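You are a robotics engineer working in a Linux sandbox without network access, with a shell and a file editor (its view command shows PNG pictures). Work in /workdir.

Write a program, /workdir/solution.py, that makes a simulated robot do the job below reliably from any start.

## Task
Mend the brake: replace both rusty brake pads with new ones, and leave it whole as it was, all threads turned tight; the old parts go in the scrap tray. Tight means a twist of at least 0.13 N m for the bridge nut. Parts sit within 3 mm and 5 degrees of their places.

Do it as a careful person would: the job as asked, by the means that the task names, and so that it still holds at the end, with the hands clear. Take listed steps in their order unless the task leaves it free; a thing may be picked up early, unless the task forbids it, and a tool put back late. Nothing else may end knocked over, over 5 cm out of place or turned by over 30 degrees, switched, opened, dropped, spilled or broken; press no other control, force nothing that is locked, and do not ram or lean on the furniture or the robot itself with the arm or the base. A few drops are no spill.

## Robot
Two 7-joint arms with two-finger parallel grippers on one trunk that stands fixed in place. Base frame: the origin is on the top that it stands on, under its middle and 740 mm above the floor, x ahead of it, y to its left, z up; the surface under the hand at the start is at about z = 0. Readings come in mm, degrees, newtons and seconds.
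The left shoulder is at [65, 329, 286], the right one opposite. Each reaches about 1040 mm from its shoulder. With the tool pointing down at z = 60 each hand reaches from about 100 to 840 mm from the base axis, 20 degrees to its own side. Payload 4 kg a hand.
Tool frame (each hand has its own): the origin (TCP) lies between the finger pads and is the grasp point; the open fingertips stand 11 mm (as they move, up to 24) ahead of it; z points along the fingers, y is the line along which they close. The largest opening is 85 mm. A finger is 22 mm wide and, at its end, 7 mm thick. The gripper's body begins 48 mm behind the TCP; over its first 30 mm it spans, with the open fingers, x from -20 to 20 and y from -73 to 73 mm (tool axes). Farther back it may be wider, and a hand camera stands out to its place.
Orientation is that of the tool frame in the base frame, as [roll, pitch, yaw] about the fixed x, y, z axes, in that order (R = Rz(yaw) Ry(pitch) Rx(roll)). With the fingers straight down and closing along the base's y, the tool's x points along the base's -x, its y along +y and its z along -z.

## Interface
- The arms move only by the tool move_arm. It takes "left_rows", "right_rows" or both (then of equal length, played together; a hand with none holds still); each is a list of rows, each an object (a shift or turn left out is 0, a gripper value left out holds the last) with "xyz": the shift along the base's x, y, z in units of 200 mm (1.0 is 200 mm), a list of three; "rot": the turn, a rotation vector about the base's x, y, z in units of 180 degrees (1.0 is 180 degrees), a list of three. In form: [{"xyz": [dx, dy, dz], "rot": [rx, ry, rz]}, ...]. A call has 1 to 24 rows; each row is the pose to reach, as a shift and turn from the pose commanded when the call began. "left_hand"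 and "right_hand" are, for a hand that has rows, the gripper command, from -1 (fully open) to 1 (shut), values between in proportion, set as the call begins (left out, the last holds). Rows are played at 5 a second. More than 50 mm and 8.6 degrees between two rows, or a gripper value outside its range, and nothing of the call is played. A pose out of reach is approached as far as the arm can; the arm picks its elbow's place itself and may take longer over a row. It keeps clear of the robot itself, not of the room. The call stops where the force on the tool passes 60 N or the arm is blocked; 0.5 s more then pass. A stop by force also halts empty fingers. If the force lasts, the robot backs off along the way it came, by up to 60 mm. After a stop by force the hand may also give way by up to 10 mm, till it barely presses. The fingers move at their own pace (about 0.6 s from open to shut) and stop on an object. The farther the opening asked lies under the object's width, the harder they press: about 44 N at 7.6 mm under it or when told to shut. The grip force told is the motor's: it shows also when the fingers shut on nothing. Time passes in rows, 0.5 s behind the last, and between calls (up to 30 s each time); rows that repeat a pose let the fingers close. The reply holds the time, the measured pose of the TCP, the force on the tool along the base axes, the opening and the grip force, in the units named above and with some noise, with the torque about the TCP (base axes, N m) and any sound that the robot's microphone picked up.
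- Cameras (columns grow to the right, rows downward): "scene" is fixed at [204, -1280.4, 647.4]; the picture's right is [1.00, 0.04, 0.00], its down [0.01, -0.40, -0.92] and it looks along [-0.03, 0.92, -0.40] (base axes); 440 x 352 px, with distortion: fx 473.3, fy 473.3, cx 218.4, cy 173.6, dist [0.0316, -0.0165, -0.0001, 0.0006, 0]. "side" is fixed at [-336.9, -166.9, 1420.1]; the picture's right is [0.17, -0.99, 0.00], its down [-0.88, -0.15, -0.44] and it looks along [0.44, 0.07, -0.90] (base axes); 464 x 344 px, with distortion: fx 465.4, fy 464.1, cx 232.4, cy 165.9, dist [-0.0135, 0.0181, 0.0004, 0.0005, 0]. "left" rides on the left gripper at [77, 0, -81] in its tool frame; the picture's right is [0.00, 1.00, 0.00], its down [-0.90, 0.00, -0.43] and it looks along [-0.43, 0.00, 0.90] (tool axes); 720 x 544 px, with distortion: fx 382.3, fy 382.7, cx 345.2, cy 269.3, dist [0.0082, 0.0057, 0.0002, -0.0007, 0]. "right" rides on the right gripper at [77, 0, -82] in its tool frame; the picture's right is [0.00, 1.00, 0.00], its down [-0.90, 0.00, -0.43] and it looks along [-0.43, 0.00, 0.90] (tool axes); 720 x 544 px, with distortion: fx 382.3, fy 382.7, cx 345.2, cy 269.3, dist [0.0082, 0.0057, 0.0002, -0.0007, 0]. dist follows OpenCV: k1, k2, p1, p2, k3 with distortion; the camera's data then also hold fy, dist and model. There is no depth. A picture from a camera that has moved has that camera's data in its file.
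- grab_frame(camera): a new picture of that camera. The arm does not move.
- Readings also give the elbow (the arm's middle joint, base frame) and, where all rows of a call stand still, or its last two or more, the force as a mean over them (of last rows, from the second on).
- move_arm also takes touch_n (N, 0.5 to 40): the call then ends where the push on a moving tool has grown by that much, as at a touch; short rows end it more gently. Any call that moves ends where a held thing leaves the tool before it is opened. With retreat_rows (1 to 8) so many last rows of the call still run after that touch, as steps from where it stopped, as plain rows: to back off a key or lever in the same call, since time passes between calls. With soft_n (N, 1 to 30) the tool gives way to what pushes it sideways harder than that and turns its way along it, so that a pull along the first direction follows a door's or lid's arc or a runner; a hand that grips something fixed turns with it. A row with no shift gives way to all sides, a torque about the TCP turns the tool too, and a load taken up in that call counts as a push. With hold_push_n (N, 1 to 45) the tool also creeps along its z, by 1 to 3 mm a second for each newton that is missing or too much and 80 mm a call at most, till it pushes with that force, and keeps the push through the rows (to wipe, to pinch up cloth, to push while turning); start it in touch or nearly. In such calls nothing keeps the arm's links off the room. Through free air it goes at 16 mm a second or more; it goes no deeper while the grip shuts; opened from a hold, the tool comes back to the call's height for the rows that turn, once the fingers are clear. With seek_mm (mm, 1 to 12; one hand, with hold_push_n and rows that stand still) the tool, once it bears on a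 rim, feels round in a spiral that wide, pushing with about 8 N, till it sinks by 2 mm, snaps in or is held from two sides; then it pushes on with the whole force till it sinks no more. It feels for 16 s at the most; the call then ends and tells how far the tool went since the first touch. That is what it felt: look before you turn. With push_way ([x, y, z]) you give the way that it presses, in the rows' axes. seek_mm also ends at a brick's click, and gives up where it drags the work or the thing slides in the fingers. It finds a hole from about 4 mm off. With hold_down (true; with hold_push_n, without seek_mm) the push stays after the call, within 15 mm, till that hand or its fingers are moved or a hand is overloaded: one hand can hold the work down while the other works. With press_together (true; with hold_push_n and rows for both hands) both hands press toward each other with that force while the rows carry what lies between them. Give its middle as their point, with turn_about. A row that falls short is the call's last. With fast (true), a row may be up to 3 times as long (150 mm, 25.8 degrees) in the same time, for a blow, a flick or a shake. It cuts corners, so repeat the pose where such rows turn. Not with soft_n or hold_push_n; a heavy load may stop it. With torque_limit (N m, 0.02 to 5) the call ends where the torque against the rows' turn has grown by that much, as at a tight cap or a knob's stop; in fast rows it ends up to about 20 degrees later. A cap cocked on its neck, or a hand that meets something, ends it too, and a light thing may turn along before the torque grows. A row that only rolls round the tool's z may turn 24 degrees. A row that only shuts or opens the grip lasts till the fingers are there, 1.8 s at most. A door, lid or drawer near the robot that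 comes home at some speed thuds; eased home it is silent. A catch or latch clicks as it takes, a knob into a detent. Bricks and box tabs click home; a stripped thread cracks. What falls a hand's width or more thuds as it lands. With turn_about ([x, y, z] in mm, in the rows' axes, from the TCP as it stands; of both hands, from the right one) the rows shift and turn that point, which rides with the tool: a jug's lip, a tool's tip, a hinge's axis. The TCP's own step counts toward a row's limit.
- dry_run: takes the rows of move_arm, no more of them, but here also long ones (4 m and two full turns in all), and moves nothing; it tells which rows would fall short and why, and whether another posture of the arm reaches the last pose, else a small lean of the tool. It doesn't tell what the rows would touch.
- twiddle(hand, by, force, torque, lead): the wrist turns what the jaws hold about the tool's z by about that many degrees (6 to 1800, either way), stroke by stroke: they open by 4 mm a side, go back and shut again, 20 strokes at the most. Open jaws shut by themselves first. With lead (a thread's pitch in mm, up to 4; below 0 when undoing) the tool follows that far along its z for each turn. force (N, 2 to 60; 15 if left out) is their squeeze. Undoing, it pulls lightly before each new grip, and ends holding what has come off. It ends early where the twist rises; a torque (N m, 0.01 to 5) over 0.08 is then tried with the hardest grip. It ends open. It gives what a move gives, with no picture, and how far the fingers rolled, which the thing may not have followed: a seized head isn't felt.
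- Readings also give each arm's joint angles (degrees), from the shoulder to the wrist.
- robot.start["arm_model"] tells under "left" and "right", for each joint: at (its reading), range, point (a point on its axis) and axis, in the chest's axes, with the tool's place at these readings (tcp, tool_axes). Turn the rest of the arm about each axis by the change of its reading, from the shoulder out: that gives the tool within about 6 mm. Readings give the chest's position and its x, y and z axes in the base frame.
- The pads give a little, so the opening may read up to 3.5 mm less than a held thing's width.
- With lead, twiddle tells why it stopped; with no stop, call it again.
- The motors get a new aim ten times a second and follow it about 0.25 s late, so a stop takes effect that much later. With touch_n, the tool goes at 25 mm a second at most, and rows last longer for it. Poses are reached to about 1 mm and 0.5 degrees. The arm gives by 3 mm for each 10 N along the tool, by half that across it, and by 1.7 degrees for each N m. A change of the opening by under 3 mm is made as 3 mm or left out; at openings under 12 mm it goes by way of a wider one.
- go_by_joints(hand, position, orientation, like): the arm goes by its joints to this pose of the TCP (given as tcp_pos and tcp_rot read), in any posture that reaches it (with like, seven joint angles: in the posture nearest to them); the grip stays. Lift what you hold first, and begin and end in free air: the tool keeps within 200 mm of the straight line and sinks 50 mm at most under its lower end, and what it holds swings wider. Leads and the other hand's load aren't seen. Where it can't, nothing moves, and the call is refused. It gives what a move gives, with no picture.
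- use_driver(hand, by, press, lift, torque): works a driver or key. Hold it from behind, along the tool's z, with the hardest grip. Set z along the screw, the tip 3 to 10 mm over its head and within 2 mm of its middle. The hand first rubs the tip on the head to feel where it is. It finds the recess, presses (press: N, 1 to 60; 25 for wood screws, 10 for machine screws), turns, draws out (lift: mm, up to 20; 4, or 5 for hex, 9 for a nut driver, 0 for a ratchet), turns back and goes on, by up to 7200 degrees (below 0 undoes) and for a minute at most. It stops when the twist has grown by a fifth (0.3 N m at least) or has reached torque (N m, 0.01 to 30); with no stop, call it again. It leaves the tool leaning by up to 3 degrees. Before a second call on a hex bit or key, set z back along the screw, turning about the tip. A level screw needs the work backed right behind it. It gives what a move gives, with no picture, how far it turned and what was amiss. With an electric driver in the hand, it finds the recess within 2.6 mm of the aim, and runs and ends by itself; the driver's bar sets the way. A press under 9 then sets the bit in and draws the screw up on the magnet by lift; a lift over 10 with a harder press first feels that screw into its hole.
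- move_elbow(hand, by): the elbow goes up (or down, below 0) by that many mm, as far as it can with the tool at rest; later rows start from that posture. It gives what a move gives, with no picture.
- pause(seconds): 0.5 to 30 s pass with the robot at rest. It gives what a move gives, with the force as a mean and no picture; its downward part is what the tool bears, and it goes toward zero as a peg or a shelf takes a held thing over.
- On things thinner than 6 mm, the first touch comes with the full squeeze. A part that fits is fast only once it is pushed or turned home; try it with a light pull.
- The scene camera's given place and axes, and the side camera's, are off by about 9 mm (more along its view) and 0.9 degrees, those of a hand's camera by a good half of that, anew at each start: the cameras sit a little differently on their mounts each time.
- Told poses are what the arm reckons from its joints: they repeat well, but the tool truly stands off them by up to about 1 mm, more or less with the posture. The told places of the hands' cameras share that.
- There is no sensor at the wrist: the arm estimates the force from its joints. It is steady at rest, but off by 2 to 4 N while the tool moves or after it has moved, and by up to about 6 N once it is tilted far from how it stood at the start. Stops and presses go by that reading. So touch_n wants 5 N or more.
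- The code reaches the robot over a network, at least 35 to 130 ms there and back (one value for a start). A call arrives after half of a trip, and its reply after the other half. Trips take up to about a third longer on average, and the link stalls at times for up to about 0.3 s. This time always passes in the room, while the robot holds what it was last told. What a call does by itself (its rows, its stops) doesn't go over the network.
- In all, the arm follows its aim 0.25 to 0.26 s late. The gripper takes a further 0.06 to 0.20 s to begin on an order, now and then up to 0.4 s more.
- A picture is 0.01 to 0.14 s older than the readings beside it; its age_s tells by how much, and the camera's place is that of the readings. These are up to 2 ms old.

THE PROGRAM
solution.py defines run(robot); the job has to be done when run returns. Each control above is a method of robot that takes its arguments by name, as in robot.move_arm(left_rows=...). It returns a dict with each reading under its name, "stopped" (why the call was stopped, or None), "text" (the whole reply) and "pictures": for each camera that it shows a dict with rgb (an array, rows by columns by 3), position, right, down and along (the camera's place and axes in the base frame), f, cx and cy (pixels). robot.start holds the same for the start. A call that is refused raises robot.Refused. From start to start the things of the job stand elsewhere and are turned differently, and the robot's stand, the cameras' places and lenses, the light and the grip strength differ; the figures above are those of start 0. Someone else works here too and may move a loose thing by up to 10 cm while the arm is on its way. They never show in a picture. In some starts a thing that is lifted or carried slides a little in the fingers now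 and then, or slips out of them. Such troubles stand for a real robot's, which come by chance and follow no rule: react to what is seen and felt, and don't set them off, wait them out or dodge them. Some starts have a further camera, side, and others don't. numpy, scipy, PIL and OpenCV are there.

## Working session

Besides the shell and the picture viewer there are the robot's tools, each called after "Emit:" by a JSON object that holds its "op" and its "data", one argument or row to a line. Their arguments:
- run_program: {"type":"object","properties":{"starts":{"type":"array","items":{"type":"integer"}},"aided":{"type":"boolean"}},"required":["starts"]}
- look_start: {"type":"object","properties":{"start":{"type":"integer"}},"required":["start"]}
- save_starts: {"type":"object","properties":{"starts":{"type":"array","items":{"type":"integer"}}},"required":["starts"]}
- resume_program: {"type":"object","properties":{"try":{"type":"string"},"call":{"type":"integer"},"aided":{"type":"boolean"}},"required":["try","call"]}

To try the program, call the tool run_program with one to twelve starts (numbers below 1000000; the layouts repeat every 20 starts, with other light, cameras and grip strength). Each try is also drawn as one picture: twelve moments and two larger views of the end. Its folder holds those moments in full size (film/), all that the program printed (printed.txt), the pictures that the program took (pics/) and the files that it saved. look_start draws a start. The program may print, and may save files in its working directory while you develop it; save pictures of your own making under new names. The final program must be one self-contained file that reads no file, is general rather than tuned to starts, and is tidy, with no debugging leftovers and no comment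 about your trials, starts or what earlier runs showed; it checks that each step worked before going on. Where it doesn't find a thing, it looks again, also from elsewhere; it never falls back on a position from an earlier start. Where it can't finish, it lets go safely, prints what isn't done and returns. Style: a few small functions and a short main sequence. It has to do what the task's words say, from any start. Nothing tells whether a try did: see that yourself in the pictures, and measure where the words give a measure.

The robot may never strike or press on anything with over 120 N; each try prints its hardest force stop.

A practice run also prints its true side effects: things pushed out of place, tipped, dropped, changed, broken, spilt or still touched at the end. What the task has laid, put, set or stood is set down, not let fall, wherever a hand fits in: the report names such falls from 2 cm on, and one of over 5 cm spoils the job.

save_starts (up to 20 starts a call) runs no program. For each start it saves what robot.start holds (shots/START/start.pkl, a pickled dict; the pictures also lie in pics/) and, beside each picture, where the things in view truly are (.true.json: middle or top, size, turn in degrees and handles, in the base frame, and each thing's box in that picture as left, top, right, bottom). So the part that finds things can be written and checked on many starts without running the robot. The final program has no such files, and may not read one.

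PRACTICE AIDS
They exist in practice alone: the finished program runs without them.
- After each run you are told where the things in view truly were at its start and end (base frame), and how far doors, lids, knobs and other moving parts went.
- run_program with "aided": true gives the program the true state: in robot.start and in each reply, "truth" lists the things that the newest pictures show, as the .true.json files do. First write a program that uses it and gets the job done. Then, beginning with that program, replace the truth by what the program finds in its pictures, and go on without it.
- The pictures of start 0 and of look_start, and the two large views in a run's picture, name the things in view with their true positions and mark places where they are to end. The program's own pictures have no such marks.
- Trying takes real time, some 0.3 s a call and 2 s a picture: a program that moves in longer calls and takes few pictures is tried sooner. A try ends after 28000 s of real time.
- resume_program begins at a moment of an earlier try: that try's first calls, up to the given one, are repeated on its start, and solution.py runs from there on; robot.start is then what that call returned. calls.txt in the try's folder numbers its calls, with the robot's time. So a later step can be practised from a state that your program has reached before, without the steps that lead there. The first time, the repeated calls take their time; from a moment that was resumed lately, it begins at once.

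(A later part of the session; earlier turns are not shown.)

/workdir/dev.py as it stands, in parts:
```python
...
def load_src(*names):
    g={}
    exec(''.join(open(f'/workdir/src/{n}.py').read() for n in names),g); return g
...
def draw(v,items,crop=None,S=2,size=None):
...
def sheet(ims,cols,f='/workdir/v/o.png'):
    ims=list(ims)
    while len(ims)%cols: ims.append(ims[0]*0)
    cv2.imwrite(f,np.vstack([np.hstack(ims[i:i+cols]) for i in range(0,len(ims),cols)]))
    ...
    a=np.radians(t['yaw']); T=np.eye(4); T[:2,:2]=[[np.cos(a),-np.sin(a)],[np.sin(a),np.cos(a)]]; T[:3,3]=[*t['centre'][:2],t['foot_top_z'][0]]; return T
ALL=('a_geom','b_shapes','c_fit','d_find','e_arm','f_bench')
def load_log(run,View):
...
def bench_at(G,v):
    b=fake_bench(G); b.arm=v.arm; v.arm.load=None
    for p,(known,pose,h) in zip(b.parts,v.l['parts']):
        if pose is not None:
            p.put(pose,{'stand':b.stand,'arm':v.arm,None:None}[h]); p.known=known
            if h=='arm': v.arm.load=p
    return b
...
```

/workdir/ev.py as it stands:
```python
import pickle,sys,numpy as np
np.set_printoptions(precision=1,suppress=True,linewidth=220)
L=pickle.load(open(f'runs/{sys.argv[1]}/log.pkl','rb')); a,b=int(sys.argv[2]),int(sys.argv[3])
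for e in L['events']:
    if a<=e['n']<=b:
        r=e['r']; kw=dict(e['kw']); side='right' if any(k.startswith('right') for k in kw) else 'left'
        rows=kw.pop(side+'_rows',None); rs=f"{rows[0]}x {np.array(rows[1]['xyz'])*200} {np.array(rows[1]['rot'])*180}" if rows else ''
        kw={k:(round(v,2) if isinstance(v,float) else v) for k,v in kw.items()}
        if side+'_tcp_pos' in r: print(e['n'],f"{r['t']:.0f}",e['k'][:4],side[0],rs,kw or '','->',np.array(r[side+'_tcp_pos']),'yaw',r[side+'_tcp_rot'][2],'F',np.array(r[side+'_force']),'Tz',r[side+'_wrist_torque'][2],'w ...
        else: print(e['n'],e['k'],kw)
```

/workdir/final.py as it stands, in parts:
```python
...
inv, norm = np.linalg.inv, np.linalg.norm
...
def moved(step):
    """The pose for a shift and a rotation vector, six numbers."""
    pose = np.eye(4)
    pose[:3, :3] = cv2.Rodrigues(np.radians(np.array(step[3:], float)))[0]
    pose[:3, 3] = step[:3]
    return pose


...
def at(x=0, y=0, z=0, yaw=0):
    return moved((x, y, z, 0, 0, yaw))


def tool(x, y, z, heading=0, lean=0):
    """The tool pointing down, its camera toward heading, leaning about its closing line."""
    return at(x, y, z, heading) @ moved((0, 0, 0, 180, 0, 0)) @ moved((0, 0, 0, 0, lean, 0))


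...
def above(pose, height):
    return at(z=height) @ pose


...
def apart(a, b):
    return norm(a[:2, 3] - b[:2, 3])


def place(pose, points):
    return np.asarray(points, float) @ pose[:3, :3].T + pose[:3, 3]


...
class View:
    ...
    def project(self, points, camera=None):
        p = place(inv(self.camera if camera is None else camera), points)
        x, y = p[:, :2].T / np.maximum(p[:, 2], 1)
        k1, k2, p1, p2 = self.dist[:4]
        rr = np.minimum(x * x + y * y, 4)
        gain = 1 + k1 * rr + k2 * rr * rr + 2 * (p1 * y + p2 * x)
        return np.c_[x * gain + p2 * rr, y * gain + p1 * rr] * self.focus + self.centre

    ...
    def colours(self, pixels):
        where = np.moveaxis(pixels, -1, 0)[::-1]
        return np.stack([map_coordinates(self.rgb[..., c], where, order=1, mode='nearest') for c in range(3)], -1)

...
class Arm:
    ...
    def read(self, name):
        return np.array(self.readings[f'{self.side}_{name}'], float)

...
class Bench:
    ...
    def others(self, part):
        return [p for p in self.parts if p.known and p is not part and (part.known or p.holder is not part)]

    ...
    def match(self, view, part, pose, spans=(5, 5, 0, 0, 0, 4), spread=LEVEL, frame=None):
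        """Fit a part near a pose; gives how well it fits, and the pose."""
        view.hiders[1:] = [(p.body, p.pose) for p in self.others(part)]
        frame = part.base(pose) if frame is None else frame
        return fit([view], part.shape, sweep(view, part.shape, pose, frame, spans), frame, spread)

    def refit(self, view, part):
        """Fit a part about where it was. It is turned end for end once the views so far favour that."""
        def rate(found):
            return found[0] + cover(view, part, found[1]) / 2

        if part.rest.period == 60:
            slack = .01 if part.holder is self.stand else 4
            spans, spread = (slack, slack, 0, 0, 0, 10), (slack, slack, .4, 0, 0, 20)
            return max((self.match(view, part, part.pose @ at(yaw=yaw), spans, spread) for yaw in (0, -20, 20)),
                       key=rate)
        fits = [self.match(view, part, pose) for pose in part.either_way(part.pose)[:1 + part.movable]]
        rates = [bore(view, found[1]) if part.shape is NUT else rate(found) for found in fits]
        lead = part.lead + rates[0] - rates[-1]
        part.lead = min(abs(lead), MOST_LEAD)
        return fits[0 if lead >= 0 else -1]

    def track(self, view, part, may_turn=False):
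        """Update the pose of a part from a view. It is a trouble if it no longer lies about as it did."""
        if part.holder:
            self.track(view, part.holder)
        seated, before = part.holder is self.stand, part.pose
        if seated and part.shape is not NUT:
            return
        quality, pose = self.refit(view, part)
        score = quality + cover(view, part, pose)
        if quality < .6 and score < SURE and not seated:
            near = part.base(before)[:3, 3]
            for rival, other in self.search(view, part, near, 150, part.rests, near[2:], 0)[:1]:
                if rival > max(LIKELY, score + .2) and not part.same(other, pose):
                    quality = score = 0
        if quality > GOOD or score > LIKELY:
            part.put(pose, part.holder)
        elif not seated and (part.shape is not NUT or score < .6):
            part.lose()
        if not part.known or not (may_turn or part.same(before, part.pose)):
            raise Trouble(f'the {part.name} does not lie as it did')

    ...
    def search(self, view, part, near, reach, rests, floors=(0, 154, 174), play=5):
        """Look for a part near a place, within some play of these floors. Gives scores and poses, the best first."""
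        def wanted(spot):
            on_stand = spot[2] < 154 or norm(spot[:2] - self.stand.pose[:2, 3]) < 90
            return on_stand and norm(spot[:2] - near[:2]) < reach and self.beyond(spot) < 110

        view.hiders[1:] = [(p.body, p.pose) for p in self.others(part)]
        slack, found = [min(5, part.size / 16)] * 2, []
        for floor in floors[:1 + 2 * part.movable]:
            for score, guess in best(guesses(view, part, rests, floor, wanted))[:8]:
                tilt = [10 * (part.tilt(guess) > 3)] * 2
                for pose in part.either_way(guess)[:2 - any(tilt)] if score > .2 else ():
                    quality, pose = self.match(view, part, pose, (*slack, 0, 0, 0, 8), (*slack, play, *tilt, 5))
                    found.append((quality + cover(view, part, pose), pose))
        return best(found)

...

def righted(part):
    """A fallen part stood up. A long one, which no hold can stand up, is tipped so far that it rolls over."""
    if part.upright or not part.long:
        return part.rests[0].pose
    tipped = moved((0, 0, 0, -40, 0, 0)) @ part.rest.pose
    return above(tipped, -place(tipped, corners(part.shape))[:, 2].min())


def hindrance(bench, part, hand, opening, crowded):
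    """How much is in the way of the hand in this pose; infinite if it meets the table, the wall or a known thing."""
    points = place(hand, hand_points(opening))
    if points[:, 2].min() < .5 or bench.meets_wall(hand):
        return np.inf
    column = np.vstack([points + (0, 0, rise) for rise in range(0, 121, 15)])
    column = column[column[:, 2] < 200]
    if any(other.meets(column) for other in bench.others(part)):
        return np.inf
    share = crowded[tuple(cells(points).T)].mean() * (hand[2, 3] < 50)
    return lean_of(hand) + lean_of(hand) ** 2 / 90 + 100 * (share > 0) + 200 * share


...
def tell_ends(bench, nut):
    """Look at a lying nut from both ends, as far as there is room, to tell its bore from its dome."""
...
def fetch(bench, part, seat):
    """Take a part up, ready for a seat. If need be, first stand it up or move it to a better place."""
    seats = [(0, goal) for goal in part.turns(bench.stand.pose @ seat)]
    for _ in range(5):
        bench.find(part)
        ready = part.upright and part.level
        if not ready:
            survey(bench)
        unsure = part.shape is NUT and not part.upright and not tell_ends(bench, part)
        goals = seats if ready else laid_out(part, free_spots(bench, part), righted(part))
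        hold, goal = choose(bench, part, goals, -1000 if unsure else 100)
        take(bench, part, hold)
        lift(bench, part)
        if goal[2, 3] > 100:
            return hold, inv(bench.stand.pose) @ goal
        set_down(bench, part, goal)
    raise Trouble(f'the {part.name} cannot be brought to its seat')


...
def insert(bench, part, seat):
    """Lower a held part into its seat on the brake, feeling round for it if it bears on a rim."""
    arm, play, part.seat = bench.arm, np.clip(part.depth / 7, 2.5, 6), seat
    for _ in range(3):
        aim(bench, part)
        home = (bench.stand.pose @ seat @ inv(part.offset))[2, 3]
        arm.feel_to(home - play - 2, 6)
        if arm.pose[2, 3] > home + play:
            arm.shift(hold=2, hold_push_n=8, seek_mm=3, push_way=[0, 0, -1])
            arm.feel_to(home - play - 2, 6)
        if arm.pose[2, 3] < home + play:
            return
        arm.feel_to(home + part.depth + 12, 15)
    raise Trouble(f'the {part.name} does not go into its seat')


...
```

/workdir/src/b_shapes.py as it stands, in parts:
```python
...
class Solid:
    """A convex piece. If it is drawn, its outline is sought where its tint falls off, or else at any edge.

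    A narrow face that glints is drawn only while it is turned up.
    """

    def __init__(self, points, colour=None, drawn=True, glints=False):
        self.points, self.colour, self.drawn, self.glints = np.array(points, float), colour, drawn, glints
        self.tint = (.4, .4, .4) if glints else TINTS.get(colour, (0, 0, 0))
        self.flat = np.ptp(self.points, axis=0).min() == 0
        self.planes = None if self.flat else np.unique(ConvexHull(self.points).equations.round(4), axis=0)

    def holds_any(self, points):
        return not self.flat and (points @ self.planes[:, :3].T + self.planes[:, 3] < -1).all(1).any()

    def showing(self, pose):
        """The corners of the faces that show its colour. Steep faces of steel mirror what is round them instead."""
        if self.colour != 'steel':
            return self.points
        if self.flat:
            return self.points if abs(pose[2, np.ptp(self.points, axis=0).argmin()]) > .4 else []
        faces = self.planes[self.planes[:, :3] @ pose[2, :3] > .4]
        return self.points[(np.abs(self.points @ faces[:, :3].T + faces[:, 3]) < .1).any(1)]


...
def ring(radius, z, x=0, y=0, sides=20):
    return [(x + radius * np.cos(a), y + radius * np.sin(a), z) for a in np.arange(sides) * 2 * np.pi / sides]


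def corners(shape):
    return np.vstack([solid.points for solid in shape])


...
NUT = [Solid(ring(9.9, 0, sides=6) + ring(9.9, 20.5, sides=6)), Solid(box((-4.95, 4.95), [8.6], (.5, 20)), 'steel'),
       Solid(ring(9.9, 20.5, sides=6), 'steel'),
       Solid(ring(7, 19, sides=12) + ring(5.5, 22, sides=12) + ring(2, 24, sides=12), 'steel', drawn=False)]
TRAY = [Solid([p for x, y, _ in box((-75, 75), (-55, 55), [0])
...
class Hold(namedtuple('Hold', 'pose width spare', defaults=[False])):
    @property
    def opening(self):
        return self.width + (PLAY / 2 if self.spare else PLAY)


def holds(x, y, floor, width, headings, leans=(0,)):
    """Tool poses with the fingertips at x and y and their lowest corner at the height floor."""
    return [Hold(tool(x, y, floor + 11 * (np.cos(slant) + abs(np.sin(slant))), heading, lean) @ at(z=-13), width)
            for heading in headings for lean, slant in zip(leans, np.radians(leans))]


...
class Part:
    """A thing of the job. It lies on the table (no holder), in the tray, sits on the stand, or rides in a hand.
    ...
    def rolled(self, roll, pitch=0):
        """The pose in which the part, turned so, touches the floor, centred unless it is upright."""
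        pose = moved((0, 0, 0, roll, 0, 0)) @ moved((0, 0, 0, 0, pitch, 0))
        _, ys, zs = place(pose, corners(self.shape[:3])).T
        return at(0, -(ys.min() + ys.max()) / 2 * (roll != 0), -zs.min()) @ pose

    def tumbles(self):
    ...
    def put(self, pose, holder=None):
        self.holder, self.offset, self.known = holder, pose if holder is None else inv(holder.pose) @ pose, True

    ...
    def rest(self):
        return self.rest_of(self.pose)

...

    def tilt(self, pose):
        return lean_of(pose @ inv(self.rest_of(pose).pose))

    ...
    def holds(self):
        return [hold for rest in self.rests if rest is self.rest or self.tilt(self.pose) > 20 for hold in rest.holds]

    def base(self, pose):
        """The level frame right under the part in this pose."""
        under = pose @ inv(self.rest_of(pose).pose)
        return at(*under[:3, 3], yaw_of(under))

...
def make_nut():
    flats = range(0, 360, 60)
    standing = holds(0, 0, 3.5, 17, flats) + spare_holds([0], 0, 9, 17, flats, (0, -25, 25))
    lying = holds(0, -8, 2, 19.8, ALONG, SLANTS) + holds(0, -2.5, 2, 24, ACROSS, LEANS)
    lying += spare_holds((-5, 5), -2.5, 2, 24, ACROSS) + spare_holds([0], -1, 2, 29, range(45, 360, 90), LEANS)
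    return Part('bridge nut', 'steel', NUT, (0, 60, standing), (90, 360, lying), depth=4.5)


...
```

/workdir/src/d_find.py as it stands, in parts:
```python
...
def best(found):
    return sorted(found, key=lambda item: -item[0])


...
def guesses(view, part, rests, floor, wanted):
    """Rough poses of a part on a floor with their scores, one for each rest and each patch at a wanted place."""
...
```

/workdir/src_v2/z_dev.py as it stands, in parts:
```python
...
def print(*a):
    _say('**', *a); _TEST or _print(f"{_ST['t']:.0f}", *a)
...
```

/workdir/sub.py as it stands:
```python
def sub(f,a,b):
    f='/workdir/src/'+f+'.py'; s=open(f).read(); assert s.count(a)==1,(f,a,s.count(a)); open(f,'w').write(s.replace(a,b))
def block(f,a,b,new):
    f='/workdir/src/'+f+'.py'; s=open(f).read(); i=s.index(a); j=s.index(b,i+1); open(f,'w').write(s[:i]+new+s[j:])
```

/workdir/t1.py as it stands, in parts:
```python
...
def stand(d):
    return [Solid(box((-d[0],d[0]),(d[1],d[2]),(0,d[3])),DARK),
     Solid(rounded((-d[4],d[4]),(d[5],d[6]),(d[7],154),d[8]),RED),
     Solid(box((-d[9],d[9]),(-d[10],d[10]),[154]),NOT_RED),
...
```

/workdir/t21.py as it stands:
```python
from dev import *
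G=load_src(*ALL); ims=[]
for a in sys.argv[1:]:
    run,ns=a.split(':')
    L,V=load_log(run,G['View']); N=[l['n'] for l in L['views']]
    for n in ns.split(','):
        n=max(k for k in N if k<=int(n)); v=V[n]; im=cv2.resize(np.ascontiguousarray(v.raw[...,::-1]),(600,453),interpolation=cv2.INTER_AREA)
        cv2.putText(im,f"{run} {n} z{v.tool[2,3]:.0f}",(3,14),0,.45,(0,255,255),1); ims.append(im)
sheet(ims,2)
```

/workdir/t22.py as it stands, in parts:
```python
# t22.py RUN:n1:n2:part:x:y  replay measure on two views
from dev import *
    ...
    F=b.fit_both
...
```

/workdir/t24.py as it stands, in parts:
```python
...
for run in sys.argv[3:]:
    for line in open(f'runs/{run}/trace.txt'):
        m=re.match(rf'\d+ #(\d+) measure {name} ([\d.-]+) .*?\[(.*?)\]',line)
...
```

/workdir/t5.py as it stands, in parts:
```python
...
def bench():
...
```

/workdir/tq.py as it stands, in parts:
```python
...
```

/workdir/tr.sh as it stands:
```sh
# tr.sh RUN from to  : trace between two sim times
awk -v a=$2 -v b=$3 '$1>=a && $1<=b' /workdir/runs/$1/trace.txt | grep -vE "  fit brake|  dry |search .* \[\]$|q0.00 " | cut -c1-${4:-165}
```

```bash
cd /workdir; sh tr.sh 025_start36 1470 1850 150 | grep -vE "measure bridge nut 0\.[0-5]" | head -70; python3 tq.py 025_start36
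```

```text
1518 #896   !! stopped in row 2 (left hand): the torque grew by the amount asked; 
1524 #901   tighten True 0.53 193.8
1526 #903 ===== mount_nut bridge nut cpu 273
1537 #907 choose left bridge nut w17 rest0>0 lean 0>0 twist 21 -18 [ 86 104   0] [ 47   0 176] cpu 276
1540 #909   fit bridge nut z138 q0.58 lead 0.05 
1545 #912   fit bridge nut z67 q0.48 lead 0.05 
1550 #916 ** the fingers did not shut squarely on the bridge nut
1570 #925   search bridge nut at [ 83 103 400] [(1.36, ''), (0.91, '')]
1576 #931 measure bridge nut 1.47 tilt 0 [ 86 103   0] 
1585 #935 choose left bridge nut w17 rest0>0 lean 0>0 twist 81 -18 [ 86 103   0] [ 47   0 176] cpu 283
1589 #937   fit bridge nut z138 q0.64 lead 0.05 
1593 #940   fit bridge nut z68 q0.58 lead 0.05 
1600 #945   took bridge nut 17.1 [-0.6  0.3 -0.3]
1604 #948   load bridge nut q0.47 [-0.  -0.   1.3 -0.   0.   0. ] 
1606 #950   load bridge nut q0.53 [ 0.  -0.1 -0.2  0.   0.  -0. ] 
1608 #952   load bridge nut q0.62 [ 0.  -0.1  0.   0.   0.  -0. ] 
1620 #957   !! the left tool went since the first touch: [5.8, 5.6, -5.0] | stopped in row 3 (left hand): it sank and bears again, or is held from two
1621 #958 inserted bridge nut 176.0 [-1.4  0.2  0.7]
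1631 #961   !! heard: thud
1632 #962 ** the nut is gone from between the fingers
1652 #972   fit bridge nut z313 q0.08 lead 0.40 
1656 #975   fit bridge nut z242 q0.15 lead 0.40 
1662 #980 ** the fingers did not shut squarely on the bridge nut
1678 #988   search bridge nut at [ 48  -1 400] [(1.11, ''), (0.98, '')]
1685 #994 measure bridge nut 1.42 tilt 0 [-10 172   9] 
1700 #1003   fit bridge nut z54 q0.65 lead 0.33 
1714 #1006 choose left bridge nut w24 rest1>1 lean 0>0 twist -1 14 [-11 172   9] [-79 185   9] cpu 296
1717 #1008   fit bridge nut z136 q0.63 lead 0.33 
1721 #1011   fit bridge nut z66 q0.71 lead 0.33 
1728 #1016   took bridge nut 24.1 [-2.  -0.4 -0.2]
1731 #1019   load bridge nut q0.73 [ 0.   0.4  0.1  0.  -0.  -0. ] 
1733 #1021   load bridge nut q0.69 [ 0.  -0.1  0.  -0.  -0.   0. ] 
1740 #1027   fit bridge nut z77 q0.66 lead 0.33 
1753 #1032 choose left bridge nut w20 rest1>0 lean 40>50 twist -54 -27 [-79 184   9] [-10 210   0] cpu 303
1757 #1034   fit bridge nut z131 q0.57 lead 0.40 
1762 #1037   fit bridge nut z61 q0.62 lead 0.40 
1768 #1042   took bridge nut 19.6 [-0.2 -0.9  0.1]
1771 #1045   load bridge nut q0.45 [ 0.  0. -0. -0. -0. -0.] 
1776 #1047   load bridge nut q0.57 [ 0.   0.  -3.2  0.  -0.   0. ] 
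1783 #1052   fit bridge nut z66 q0.57 lead 0.40 
1795 #1055 choose left bridge nut w17 rest0>0 lean 0>0 twist 16 -19 [-11 208   0] [ 47   0 176] cpu 308
1798 #1057   fit bridge nut z138 q0.58 lead 0.40 
1803 #1060   fit bridge nut z67 q0.61 lead 0.40 
1808 #1065   took bridge nut 17.1 [-1.1 -2.1 -1.2]
1812 #1068   load bridge nut q0.41 [-0.  0.  0. -0.  0.  0.] 
1815 #1070   load bridge nut q0.57 [-0.  -0.   0.7 -0.  -0.   0. ] 
1816 #1072   load bridge nut q0.58 [-0. -0. -0.  0.  0.  0.] 
1821 #1076 inserted bridge nut 175.6 [-1.8 -1.5 -0.7]
== 025_start36
#896 z193.9 T-0.41 idle -0.03 grip -0.05: 0.50(w16.8) 0.56(w17.1)
#1108 z194.8 T-0.33 idle -0.02 grip -0.12: 0.29(w17.1) 0.48(w17.1) 0.47(w17.5)
```

```bash
cd /workdir; python3 ev.py 025_start36 945 963 | cut -c1-200; grep -E "#9(4[5-9]|5[0-9]|6[0-2]) " runs/025_start36/trace.txt | cut -c1-250; python3 t21.py 025_start36:399,457,950,952
```

```text
945 1600 move l 1x [0. 0. 0.] [0. 0. 0.] {'left_hand': 1.0} -> [ 301.4 -138.5   28. ] yaw 17.5 F [-0.6  0.3 -0.3] Tz -0.01 w 17.1 
946 1602 move l 6x [ 0.  0. 25.] [0. 0. 0.] {'touch_n': 15} -> [ 301.2 -137.9   53.7] yaw 17.4 F [-1.5  0.2 -1.4] Tz -0.04 w 17.1 
947 1604 move l 5x [  0.    0.  209.3] [-0. -0. -0.]  -> [ 301.2 -137.6  261.2] yaw 17.5 F [-2.3 -0.5 -1.3] Tz 0.01 w 17.1 
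948 grab_frame {'camera': 'left'}
949 1606 move l 5x [-100.2   39.6  -32.3] [-0.1 -0.3 30.1]  -> [200.7 -98.8 229.1] yaw 48.0 F [-2.1 -0.5  1.2] Tz -0.06 w 17.1 
950 grab_frame {'camera': 'left'}
951 1608 move l 1x [  0.9   2.5 -16.8] [ 0.2  0.2 -0.6]  -> [201.6 -96.  213.4] yaw 47.4 F [-2.6 -0.9  0.9] Tz -0.09 w 17.1 
952 grab_frame {'camera': 'left'}
953 1610 move l 1x [ 0.1  0.2 -3.4] [-0.2 -0.2 -0. ]  -> [201.2 -96.1 209.9] yaw 46.9 F [-2.   0.9 -0.5] Tz -0.09 w 17.1 
954 1611 move l 1x [0.5 0.3 0.1] [0.1 0.1 0.5]  -> [202.4 -95.2 210.2] yaw 47.8 F [-0.9 -0.4 -0.5] Tz -0.1 w 17.1 
955 1612 move l 4x [ -0.   -0.  -12.2] [-0. -0. -0.] {'touch_n': 6} -> [202.1 -96.  207.9] yaw 47.8 F [-0.7  0.   0.3] Tz -0.12 w 17.1 stopped in row 3 (left hand): the force 
956 1613 move l 3x [-0.  -0.  -9.9] [-0. -0. -0.] {'touch_n': 6} -> [202.1 -96.  207.9] yaw 47.8 F [-0.9  0.   0.2] Tz -0.08 w 17.1 stopped in row 3 (left hand): the force 
957 1620 move l 3x [0. 0. 0.] [0. 0. 0.] {'hold_push_n': 8, 'seek_mm': 3, 'push_way': [0, 0, -1]} -> [208.  -90.5 202.9] yaw 47.9 F [-2.1  0.4 -0.5] Tz 0.0 w 17.1 stopped in row 3 (left hand): it sank
958 1621 move l 2x [-0.  -0.  -4.9] [-0. -0. -0.] {'touch_n': 6} -> [208.2 -90.7 202.9] yaw 47.9 F [-1.4  0.2  0.7] Tz 0.0 w 17.1 stopped in row 2 (left hand): the force 
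959 1622 move l 1x [ 0.  0. -1.] [0. 0. 0.]  -> [208.2 -90.7 202.9] yaw 47.9 F [-1.7  0.5  2.8] Tz 0.0 w 17.1 
960 1626 move l 11x [ 0.   0.  -0.8] [   0.    0. -240.] {'torque_limit': 0.3} -> [209.7 -90.5 204.2] yaw 167.5 F [0.5 2.6 7.4] Tz 0.05 w 17.1 
961 1631 move l 15x [0.  0.  0.6] [  0.   0. 240.] {'left_hand': 0.32} -> [208.5 -90.7 201.7] yaw 47.9 F [-2.  -1.5 -1.7] Tz 0.01 w 29.0 
962 1632 move l 1x [0. 0. 0.] [0. 0. 0.] {'left_hand': 1.0} -> [206.4 -88.9 201.2] yaw 47.8 F [-5.9  3.1 -0.7] Tz -0.04 w 7.3 
963 1634 move l 1x [0. 0. 0.] [0. 0. 0.] {'left_hand': 0.53} -> [206.4 -88.9 201.2] yaw 47.8 F [-3.  -0.9 -1.6] Tz 0.0 w 19.9 
1600 #945   took bridge nut 17.1 [-0.6  0.3 -0.3]
1604 #948   load bridge nut q0.47 [-0.  -0.   1.3 -0.   0.   0. ] 
1606 #950   fit brake z229 q0.68 lead 0.00 
1606 #950   load bridge nut q0.53 [ 0.  -0.1 -0.2  0.   0.  -0. ] 
1608 #952   fit brake z213 q0.58 lead 0.00 
1608 #952   load bridge nut q0.62 [ 0.  -0.1  0.   0.   0.  -0. ] 
1620 #957   !! the left tool went since the first touch: [5.8, 5.6, -5.0] | stopped in row 3 (left hand): it sank and bears again, or is held from two sides; 
1621 #958 inserted bridge nut 176.0 [-1.4  0.2  0.7]
1631 #961   !! heard: thud
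1632 #962 ** the nut is gone from between the fingers
```

View /workdir/v/o.png

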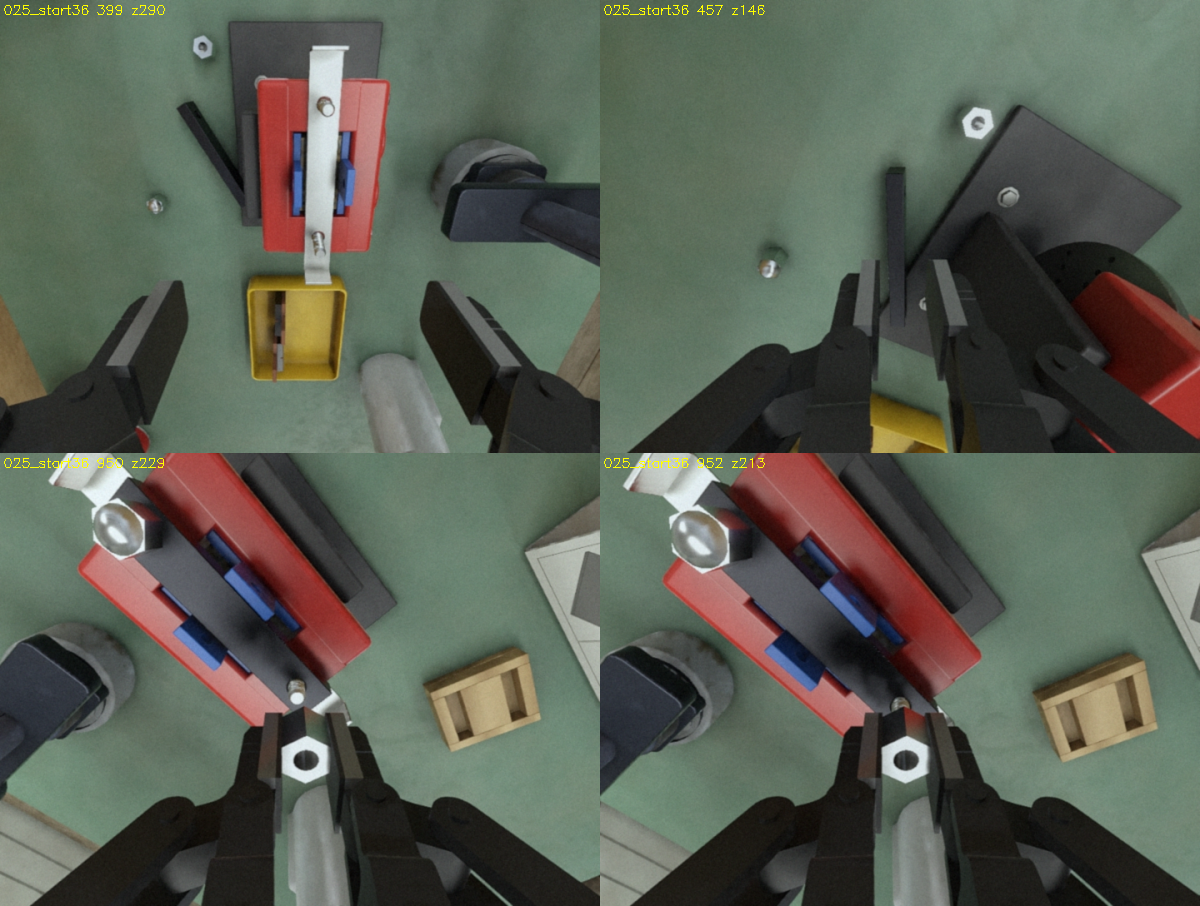

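```bash
cd /workdir; cat > t27.py <<'E'
from dev import *
G=load_src(*ALL); place,ring,at,moved=G['place'],G['ring'],G['at'],G['moved']
out=[]; ims=[]
for run in sys.argv[1:]:
    L,V=load_log(run,G['View'])
    for line in open(f'runs/{run}/trace.txt'):
        if '  fit bridge nut' not in line and 'measure bridge nut 1.' not in line: continue
        n=int(line.split()[1][1:]); nxt=[l for l in L['views'] if l['n']>n]
        if not nxt: continue
        v=V[n]; v2=V[nxt[0]['n']]; b=bench_at(G,v); b2=bench_at(G,v2)
        ps=[(p,q) for p,q in zip(b.nuts,b2.nuts) if (q.known and q.holder is None) or (p.known and p.holder is None)]
        if not ps: continue
        p,q=min(ps,key=lambda pq:min(G['apart'](x.pose,v.tool) for x in pq)); part=p
        if q.known and q.holder is None: part.put(q.pose)
        if not part.upright: continue
        qq,pose=b.match(v,part,part.pose)
        # same picture place for the top face
        r=[]
        for z in (20.5,):
            f=lambda rad:v.colours(v.project(place(pose,ring(rad,z)))).mean(1)
            r.append((np.percentile(f(6.8),20)-np.percentile(f(3),70))/np.median(v.rgb[::8,::8]))
        out.append((run,n,round(v.tool[2,3]),round(qq,2),round(r[0],2)))
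        ims.append((r[0],draw(v,[(part.shape[2:3],pose)],100,S=3)))
out.sort(key=lambda o:-o[-1]); print(len(out)); [print(o) for o in out[:16]]; print(np.percentile([o[-1] for o in out],[0,10,50,90]))
ims.sort(key=lambda i:-i[0]); sheet([i[1] for i in ims[:24]],12)
E
python3 t27.py $(ls runs | grep -E "^02[45]_")
```

```text
185
('025_start36', 912, 67, np.float64(0.45), np.float32(1.15))
('025_start36', 940, 68, np.float64(0.58), np.float32(1.1))
('025_start36', 909, 138, np.float64(0.58), np.float32(0.72))
('025_start36', 937, 138, np.float64(0.63), np.float32(0.62))
('025_start36', 171, 290, np.float64(0.55), np.float32(0.3))
('025_start36', 931, 288, np.float64(0.68), np.float32(0.27))
('025_start40', 116, 235, 0.0, np.float32(-0.0))
('025_start43', 148, 235, 0.0, np.float32(-0.14))
('025_start45', 178, 242, 0.0, np.float32(-0.16))
('025_start45', 175, 313, 0.0, np.float32(-0.29))
('025_start45', 112, 305, np.float64(0.31), np.float32(-0.5))
('024_start28', 116, 236, 0.0, np.float32(-0.56))
('024_start31', 502, 69, np.float64(0.5), np.float32(-0.58))
('025_start42', 113, 306, np.float64(0.38), np.float32(-0.61))
('025_start37', 116, 305, np.float64(0.48), np.float32(-0.69))
('024_start30', 133, 305, np.float64(0.4), np.float32(-0.73))
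[-1.66 -1.27 -1.05 -0.73]
```

View /workdir/v/o.png

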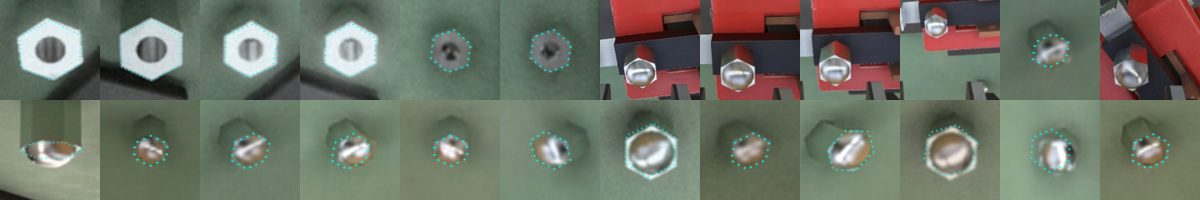

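```bash
cd /workdir; python3 t22.py 025_start36:396:399:bridge:-18:96 025_start36:768:771:bridge:-18:96 | cut -c1-150; cp v/o.png v/o1.png; python3 - <<'E'
from dev import *
G=load_src(*ALL); L,V=load_log('025_start36',G['View']); ims=[]
for n in (457,778,781):
    v=V[n]; b=bench_at(G,v); v.hiders[1:]=[(p.body,p.pose) for p in b.others(b.bridge)]; ims.append(draw(v,[(b.bridge.shape,b.bridge.pose)],300,S=2))
v=V[457]; b=bench_at(G,v); b2=bench_at(G,V[781]);v.hiders[1:]=[(p.body,p.pose) for p in b.others(b.bridge)]; ims.append(draw(v,[(b.bridge.shape,b2.bridge.pose)],300,S=2))
cv2.imwrite('v/o.png',np.vstack([cv2.imread('v/o1.png'),np.hstack(ims)]))
E
```

```text
   1.02 0 > 0  [-16.81  96.37  11.06] [0.6, 0.58]
   0.71 0 > 0  [-18.76 104.65   0.06] [0.33, 0.38]
   0.09 0 > 0  [ -3.58 -21.12 154.06] [0.12, -0.1]
   0.06 0 > 0  [ -5.48 -26.79 154.06] [0.0, -0.13]
   -0.03 0 > 0  [  5.07 -14.22 165.06] [-0.03, -0.17]
   0.03 0 > 0  [ -6.16 -18.51 165.06] [0.05, -0.19]
   1.04 0 > 0  [-22.35 106.53  11.06] [0.6, 0.59]
   1.04 0 > 0  [-22.35 106.53  11.06] [0.6, 0.59]
   1.04 0 > 0  [-22.35 106.53  11.06] [0.6, 0.59]
   0.35 28 > 0  [-21.02 102.23  11.06] [0.03, 0.34]
   0.35 30 > 0  [-21.05 102.27  11.06] [0.02, 0.34]
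   0.35 30 > 0  [-21.07 102.26  11.06] [0.03, 0.33]
025_start36:396:399:bridge:-18:96 1.02 tilt 0 [-16.81  96.37  11.06] [np.float32(0.6), np.float32(0.58)] [88, 89]
   0.93 0 > 0  [-15.92  94.85  11.  ] [0.44, 0.63]
   0.75 0 > 0  [-21.23 101.47   0.  ] [0.26, 0.33]
   -0.08 0 > 0  [ -2.6   48.87 154.  ] [-0.12, -0.23]
   0.24 0 > 0  [-43.62  60.54 165.  ] [0.2, 0.05]
   0.31 0 > 0  [-34.92  54.54 165.  ] [0.08, 0.09]
   0.24 0 > 0  [-41.81  58.96 154.  ] [0.09, 0.14]
   1.24 19 > 11  [-22.15 105.06  15.98] [0.52, 0.55]
   0.91 0 > 0  [-21.82 105.26  11.  ] [0.43, 0.63]
   0.91 0 > 0  [-21.82 105.26  11.  ] [0.43, 0.63]
   0.91 0 > 0  [-21.82 105.26  11.  ] [0.43, 0.63]
   0.93 36 > 0  [-22.63 104.71  11.  ] [0.43, 0.63]
   0.93 36 > 0  [-21.57 105.29  11.  ] [0.44, 0.63]
025_start36:768:771:bridge:-18:96 1.24 tilt 11 [-22.15 105.06  15.98] [np.float32(0.52), np.float32(0.55)] [104, 116]
```

View /workdir/v/o.png

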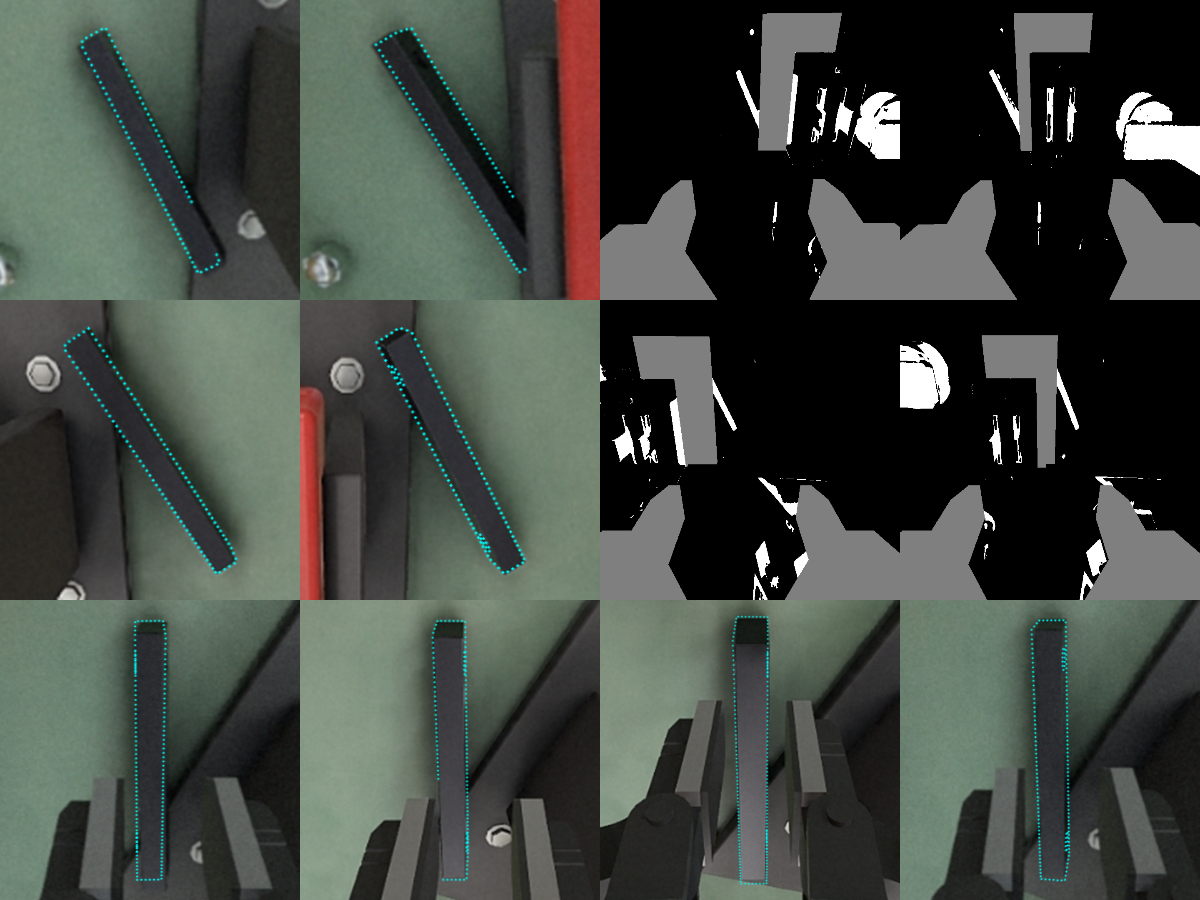

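```bash
cd /workdir; grep "first touch" runs/0{1[6-9],2[0-5]}_*/trace.txt | sed 's/runs.//; s/.trace.txt:/ /; s/!! the .* tool went since the first touch//' | cut -c1-110; grep -h "sits .*False" runs/02[45]_*/trace.txt; python3 - <<'E'
import re,glob,numpy as np
for name in ('new pad','clip','bridge'):
    R=np.array([eval(m) for f in glob.glob('runs/02[45]_*/trace.txt') for m in re.findall(rf'sits {name} \w+ (\[.*?\])',open(f).read())])
    print(name,len(R),np.sort(R[:,0])[:8],np.sort(R[:,0]-R[:,1:].max(1))[:8].round(2))
E
python3 - <<'E'
from dev import *
G=load_src(*ALL); ims=[]
for run in ('024_start31','025_start35'):
    L,V=load_log(run,G['View'])
    n=[int(l.split()[1][1:]) for l in open(f'runs/{run}/trace.txt') if 'sits new pad False' in l][0]
    v=V[n]; b=bench_at(G,v); p=[p for p in b.new_pads if p.holder is b.stand][-1]; v.hiders[1:]=[(q.body,q.pose) for q in b.others(p)]
    ims+=[draw(v,[(p.shape,G['above'](p.pose,g))],300,S=3) for g in (0,16)]
sheet(ims,4)
E
```

```text
016_start15 583 #348   : [0.9, 2.4, -25.5] | stopped in row 3 (left hand): it sank and bears again, or is held
016_start16 558 #324   : [-2.7, -0.1, 0.0] | stopped in row 3 (left hand): it sank and bears again, or is held
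016_start19 683 #469   : [-3.0, 2.3, 0.0] | stopped in row 3 (left hand): it sank and bears again, or is held 
016_start19 713 #480   : [-1.9, 1.0, 0.1]
016_start19 734 #492   : [1.2, 2.1, -0.1] | stopped in row 3 (left hand): it sank and bears again, or is held 
016_start6 542 #312   : [-1.2, 2.5, 0.2]
016_start6 570 #323   : [2.3, 0.5, -0.7]
016_start6 595 #334   : [0.1, 1.2, -2.3]
018_start19 825 #529   : [1.1, 3.1, -4.8] | stopped in row 3 (left hand): it sank and bears again, or is held 
022_start4 1446 #955   : [-1.3, 2.8, -25.7] | stopped in row 3 (left hand): it sank and bears again, or is hel
024_start25 649 #395   : [0.3, -1.1, -0.1] | stopped in row 3 (left hand): it sank and bears again, or is held
024_start26 655 #377   : [-2.5, -0.6, -43.0] | stopped in row 3 (left hand): it sank and bears again, or is he
024_start26 752 #428   : [0.2, 4.5, -0.4]
024_start28 557 #316   : [-2.4, 1.0, -42.9] | stopped in row 3 (left hand): it sank and bears again, or is hel
024_start29 858 #520   : [1.6, 3.1, -4.9] | stopped in row 3 (left hand): it sank and bears again, or is held 
024_start29 1030 #597   : [1.5, 1.4, -4.9] | stopped in row 3 (left hand): it sank and bears again, or is held
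024_start31 630 #357   : [1.6, 0.8, -0.4] | stopped in row 3 (left hand): it sank and bears again, or is held 
025_start36 611 #325   : [2.9, 0.2, -0.6]
025_start36 1620 #957   : [5.8, 5.6, -5.0] | stopped in row 3 (left hand): it sank and bears again, or is held
025_start38 613 #355   : [0.2, -3.3, -26.2] | stopped in row 3 (right hand): it sank and bears again, or is he
025_start39 608 #335   : [-1.6, -1.8, -0.8]
025_start39 742 #423   : [0.4, 1.8, -4.8] | stopped in row 3 (left hand): it sank and bears again, or is held 
025_start40 622 #349   : [-2.1, 0.2, -42.8] | stopped in row 3 (left hand): it sank and bears again, or is hel
025_start42 565 #317   : [-2.7, 0.2, -43.0] | stopped in row 3 (left hand): it sank and bears again, or is hel
025_start44 751 #436   : [1.5, 1.7, -4.8] | stopped in row 3 (left hand): it sank and bears again, or is held 
025_start45 613 #351   : [-1.9, -0.3, -43.0] | stopped in row 3 (left hand): it sank and bears again, or is he
541 #301   sits new pad False [0.36, 0.52, 0.66] 
527 #295   sits new pad False [0.51, 0.6, 0.68] 
new pad 44 [0.36 0.51 0.6  0.62 0.65 0.65 0.66 0.66] [-0.3  -0.17 -0.09 -0.07 -0.05 -0.05 -0.05 -0.04]
clip 22 [0.8  0.9  0.9  0.91 0.91 0.91 0.91 0.92] [0.32 0.35 0.36 0.37 0.38 0.39 0.4  0.4 ]
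bridge 22 [0.41 0.43 0.44 0.46 0.49 0.5  0.52 0.52] [0.02 0.03 0.03 0.04 0.05 0.05 0.05 0.06]
```

View /workdir/v/o.png

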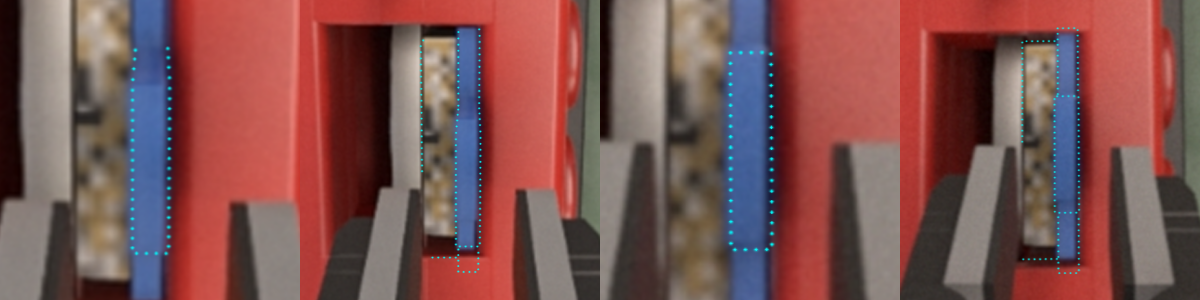

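```bash
cd /workdir; python3 - <<'E'
from sub import *
sub('b_shapes',"""        if self.flat:
            return self.points if abs(pose[2, np.ptp(self.points, axis=0).argmin()]) > .4 else []
""","""        if self.flat:
            axis = np.ptp(self.points, axis=0).argmin()
            return self.points if pose[2, axis] * np.sign(self.points[0, axis] - 1) > .4 else []
""")
sub('b_shapes',"""       Solid(ring(9.9, 20.5, sides=6), 'steel'),
""","""       Solid(ring(9.9, 20.5, sides=6), 'steel'), Solid(ring(9.9, 0, sides=6), 'steel', glints=True),
""")
sub('b_shapes',"A narrow face that glints","A face that glints")
sub('b_shapes',"""        _, ys, zs = place(pose, corners(self.shape[:3])).T
        return at(0, -(ys.min() + ys.max()) / 2 * (roll != 0), -zs.min()) @ pose
""","""        ys, zs = place(pose, corners(self.shape[:3]))[:, 1], place(pose, corners(self.shape))[:, 2]
        return at(0, -(ys.min() + ys.max()) / 2 * (roll != 0), -zs.min()) @ pose
""")
sub('b_shapes',"""    return Part('bridge nut', 'steel', NUT, (0, 60, standing), (90, 360, lying), depth=4.5)
""","""    bore_up = holds(0, 0, 9, 17, flats, (0, -25, 25))
    return Part('bridge nut', 'steel', NUT, (0, 60, standing), (90, 360, lying), (180, 60, bore_up), depth=4.5)
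""")
sub('b_shapes',"""    def tilt(self, pose):""","""    @property
    def upside_down(self):
        return self.pose[2, 2] < -.7

    def tilt(self, pose):""")
s=open('src/d_find.py').read()
s+='''

def bore_on_top(view, pose):
    """How plainly a standing nut shows a flat face round a bore; below zero if it shows its dome."""
    face, middle = (view.colours(view.project(place(pose, ring(radius, 20.5 * (pose[2, 2] > 0))))).mean(1)
                    for radius in (6.8, 3))
    return (np.percentile(face, 20) - np.percentile(middle, 70)) / np.median(view.rgb[::8, ::8])
'''
open('src/d_find.py','w').write(s)
block('f_bench',"""        if part.rest.period == 60:""","""        fits = [self.match(view, part, pose) for pose in part.either_way""","""        def standing(pose):
            slack = .01 if part.holder is self.stand else 4
            spans, spread = (slack, slack, 0, 0, 0, 10), (slack, slack, .4, 0, 0, 20)
            return max((self.match(view, part, pose @ at(yaw=yaw), spans, spread) for yaw in (0, -20, 20)), key=rate)

        if part.rest.period == 60:
            found = standing(part.pose)
            if part.holder is not self.stand and bore_on_top(view, found[1]) * found[1][2, 2] > .2:
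                return standing(part.base(found[1]) @ part.rests[2 * part.upright].pose)
            return found
""")
sub('f_bench',"elif not seated and (part.shape is not NUT or score < .6):","elif not seated and score < .6:")
sub('f_bench',"best(guesses(view, part, rests, floor, wanted))[:8]:","best(guesses(view, part, rests[:2] if part.shape is NUT else rests, floor, wanted))[:8]:")
sub('f_bench',"""        slack, found = [min(5, part.size / 16)] * 2, []
""","""        slack, found, rests = [min(5, part.size / 16)] * 2, [], rests[:2] if part.shape is NUT else rests
""")
sub('f_bench',"best(guesses(view, part, rests[:2] if part.shape is NUT else rests, floor, wanted))[:8]:","best(guesses(view, part, rests, floor, wanted))[:8]:")
block('g_job','def righted(','def hindrance(','''def righted(part):
    """A fallen part stood up. One that no hold can stand up is tipped so far that it rolls over."""
    if part.upright or not (part.long or part.upside_down):
        return part.rests[0].pose
    tipped = moved((0, 0, 0, -40, 0, 0) if part.long else (0, 0, 0, 0, 60, 0)) @ part.rest.pose
    return above(tipped, -place(tipped, corners(part.shape))[:, 2].min())


''')
sub('g_job',"unsure = part.shape is NUT and not part.upright and not tell_ends(bench, part)","unsure = part.shape is NUT and part.rest is part.rests[1] and not tell_ends(bench, part)")
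sub('g_job',"""        home = (bench.stand.pose @ seat @ inv(part.offset))[2, 3]
""","""        goal = bench.stand.pose @ seat @ inv(part.offset)
        home = goal[2, 3]
""")
sub('g_job',"""        if arm.pose[2, 3] < home + play:
            return""","""        if arm.pose[2, 3] < home + play and apart(arm.pose, goal) < 6:
            return""")
E
cat > t28.py <<'E'
from dev import *
G=load_src(*ALL); ims=[]
L,V=load_log('025_start36',G['View'])
for n in (909,912,937,940):
    v=V[n]; b=bench_at(G,v); part=min(b.nuts,key=lambda p:G['apart'](p.pose,v.tool))
    for k in range(2):
        try: b.track(v,part); res=''
        except G['Trouble'] as e: res=str(e)
        q,p=b.refit(v,part); print(n,res,part.known,part.upside_down,round(q,2),round(G['cover'](v,part,p),2),round(G['bore_on_top'](v,p),2),p[:3,3])
    ims.append(draw(v,[(part.shape,part.pose)],200,S=3))
sheet(ims,4)
E
python3 t28.py; python3 t18.py 025_start35 025_start43 025_start45 024_start31 | cut -c1-170
```

```text
909 the bridge nut does not lie as it did True True 0.55 0.97 0.76 [ 303.97 -137.32   24.01]
909  True True 0.56 0.96 0.76 [ 303.99 -137.34   24.02]
912 the bridge nut does not lie as it did True True 0.56 0.97 1.13 [ 303.71 -136.95   24.08]
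912  True True 0.56 0.97 1.13 [ 303.72 -136.96   24.11]
937 the bridge nut does not lie as it did True True 0.71 0.97 0.65 [ 303.19 -137.44   24.03]
937  True True 0.71 0.97 0.65 [ 303.19 -137.44   24.04]
940 the bridge nut does not lie as it did True True 0.81 0.98 1.11 [ 303.12 -137.82   24.12]
940  True True 0.8 0.98 1.11 [ 303.14 -137.8    24.17]
025_start45 390 bridge z66 q0.02 c-0.02 [np.float64(1.24)] the bridge does not lie as it did lead 0.05 False [0. 0. 0. 0. 0. 0.]
024_start31 339 new pad z119 q0.71 c0.58 [] the new pad does not lie as it did lead 0.02 True [ -0.1  -8.9  -0.1   0.    0.  180. ]
024_start31 424 bridge nut z55 q0.57 c0.92 [] the bridge nut does not lie as it did lead 0.40 True [  0.4  -0.   20.9  -0.  178.6   0. ]
024_start31 442 bridge nut z132 q0.45 c0.84 []  lead 0.06 True [-0.2 -0.   1.1  0.  -0.4 -0. ]
024_start31 445 bridge nut z62 q0.45 c0.79 []  lead 0.09 True [ 0.5  0.  -0.6 -0.  -0.2 -0. ]
024_start31 470 bridge nut z72 q0.47 c0.94 []  lead 0.08 True [-1.   0.  -0.4  0.  -1.4 -0. ]
024_start31 483 bridge nut z132 q0.45 c0.88 []  lead 0.07 True [-0.1  0.   0.   0.   0.   0. ]
024_start31 486 bridge nut z62 q0.44 c0.94 []  lead 0.09 True [ 0.6  0.  -0.4  0.  -0.2 -0. ]
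brake 122 q [0.61 0.68 0.76] cover [0.23 0.37 0.53] searches 0.0 cpu 30.6
bridge nut 31 q [0.44 0.45 0.64] cover [0.68 0.77 0.86] searches 0.0 cpu 7.2
bridge 14 q [0.02 0.62 0.65] cover [-0.02  0.89  0.91] searches 1.0 cpu 3.8
clip 12 q [0.83 0.86 0.89] cover [-0.17 -0.15 -0.14] searches 0.0 cpu 3.1
scrap tray 16 q [0.65 0.66 0.77] cover [0.37 0.37 0.64] searches 0.0 cpu 2.6
new pad 16 q [0.59 0.62 0.77] cover [0.58 0.75 0.86] searches 0.0 cpu 3.3
```

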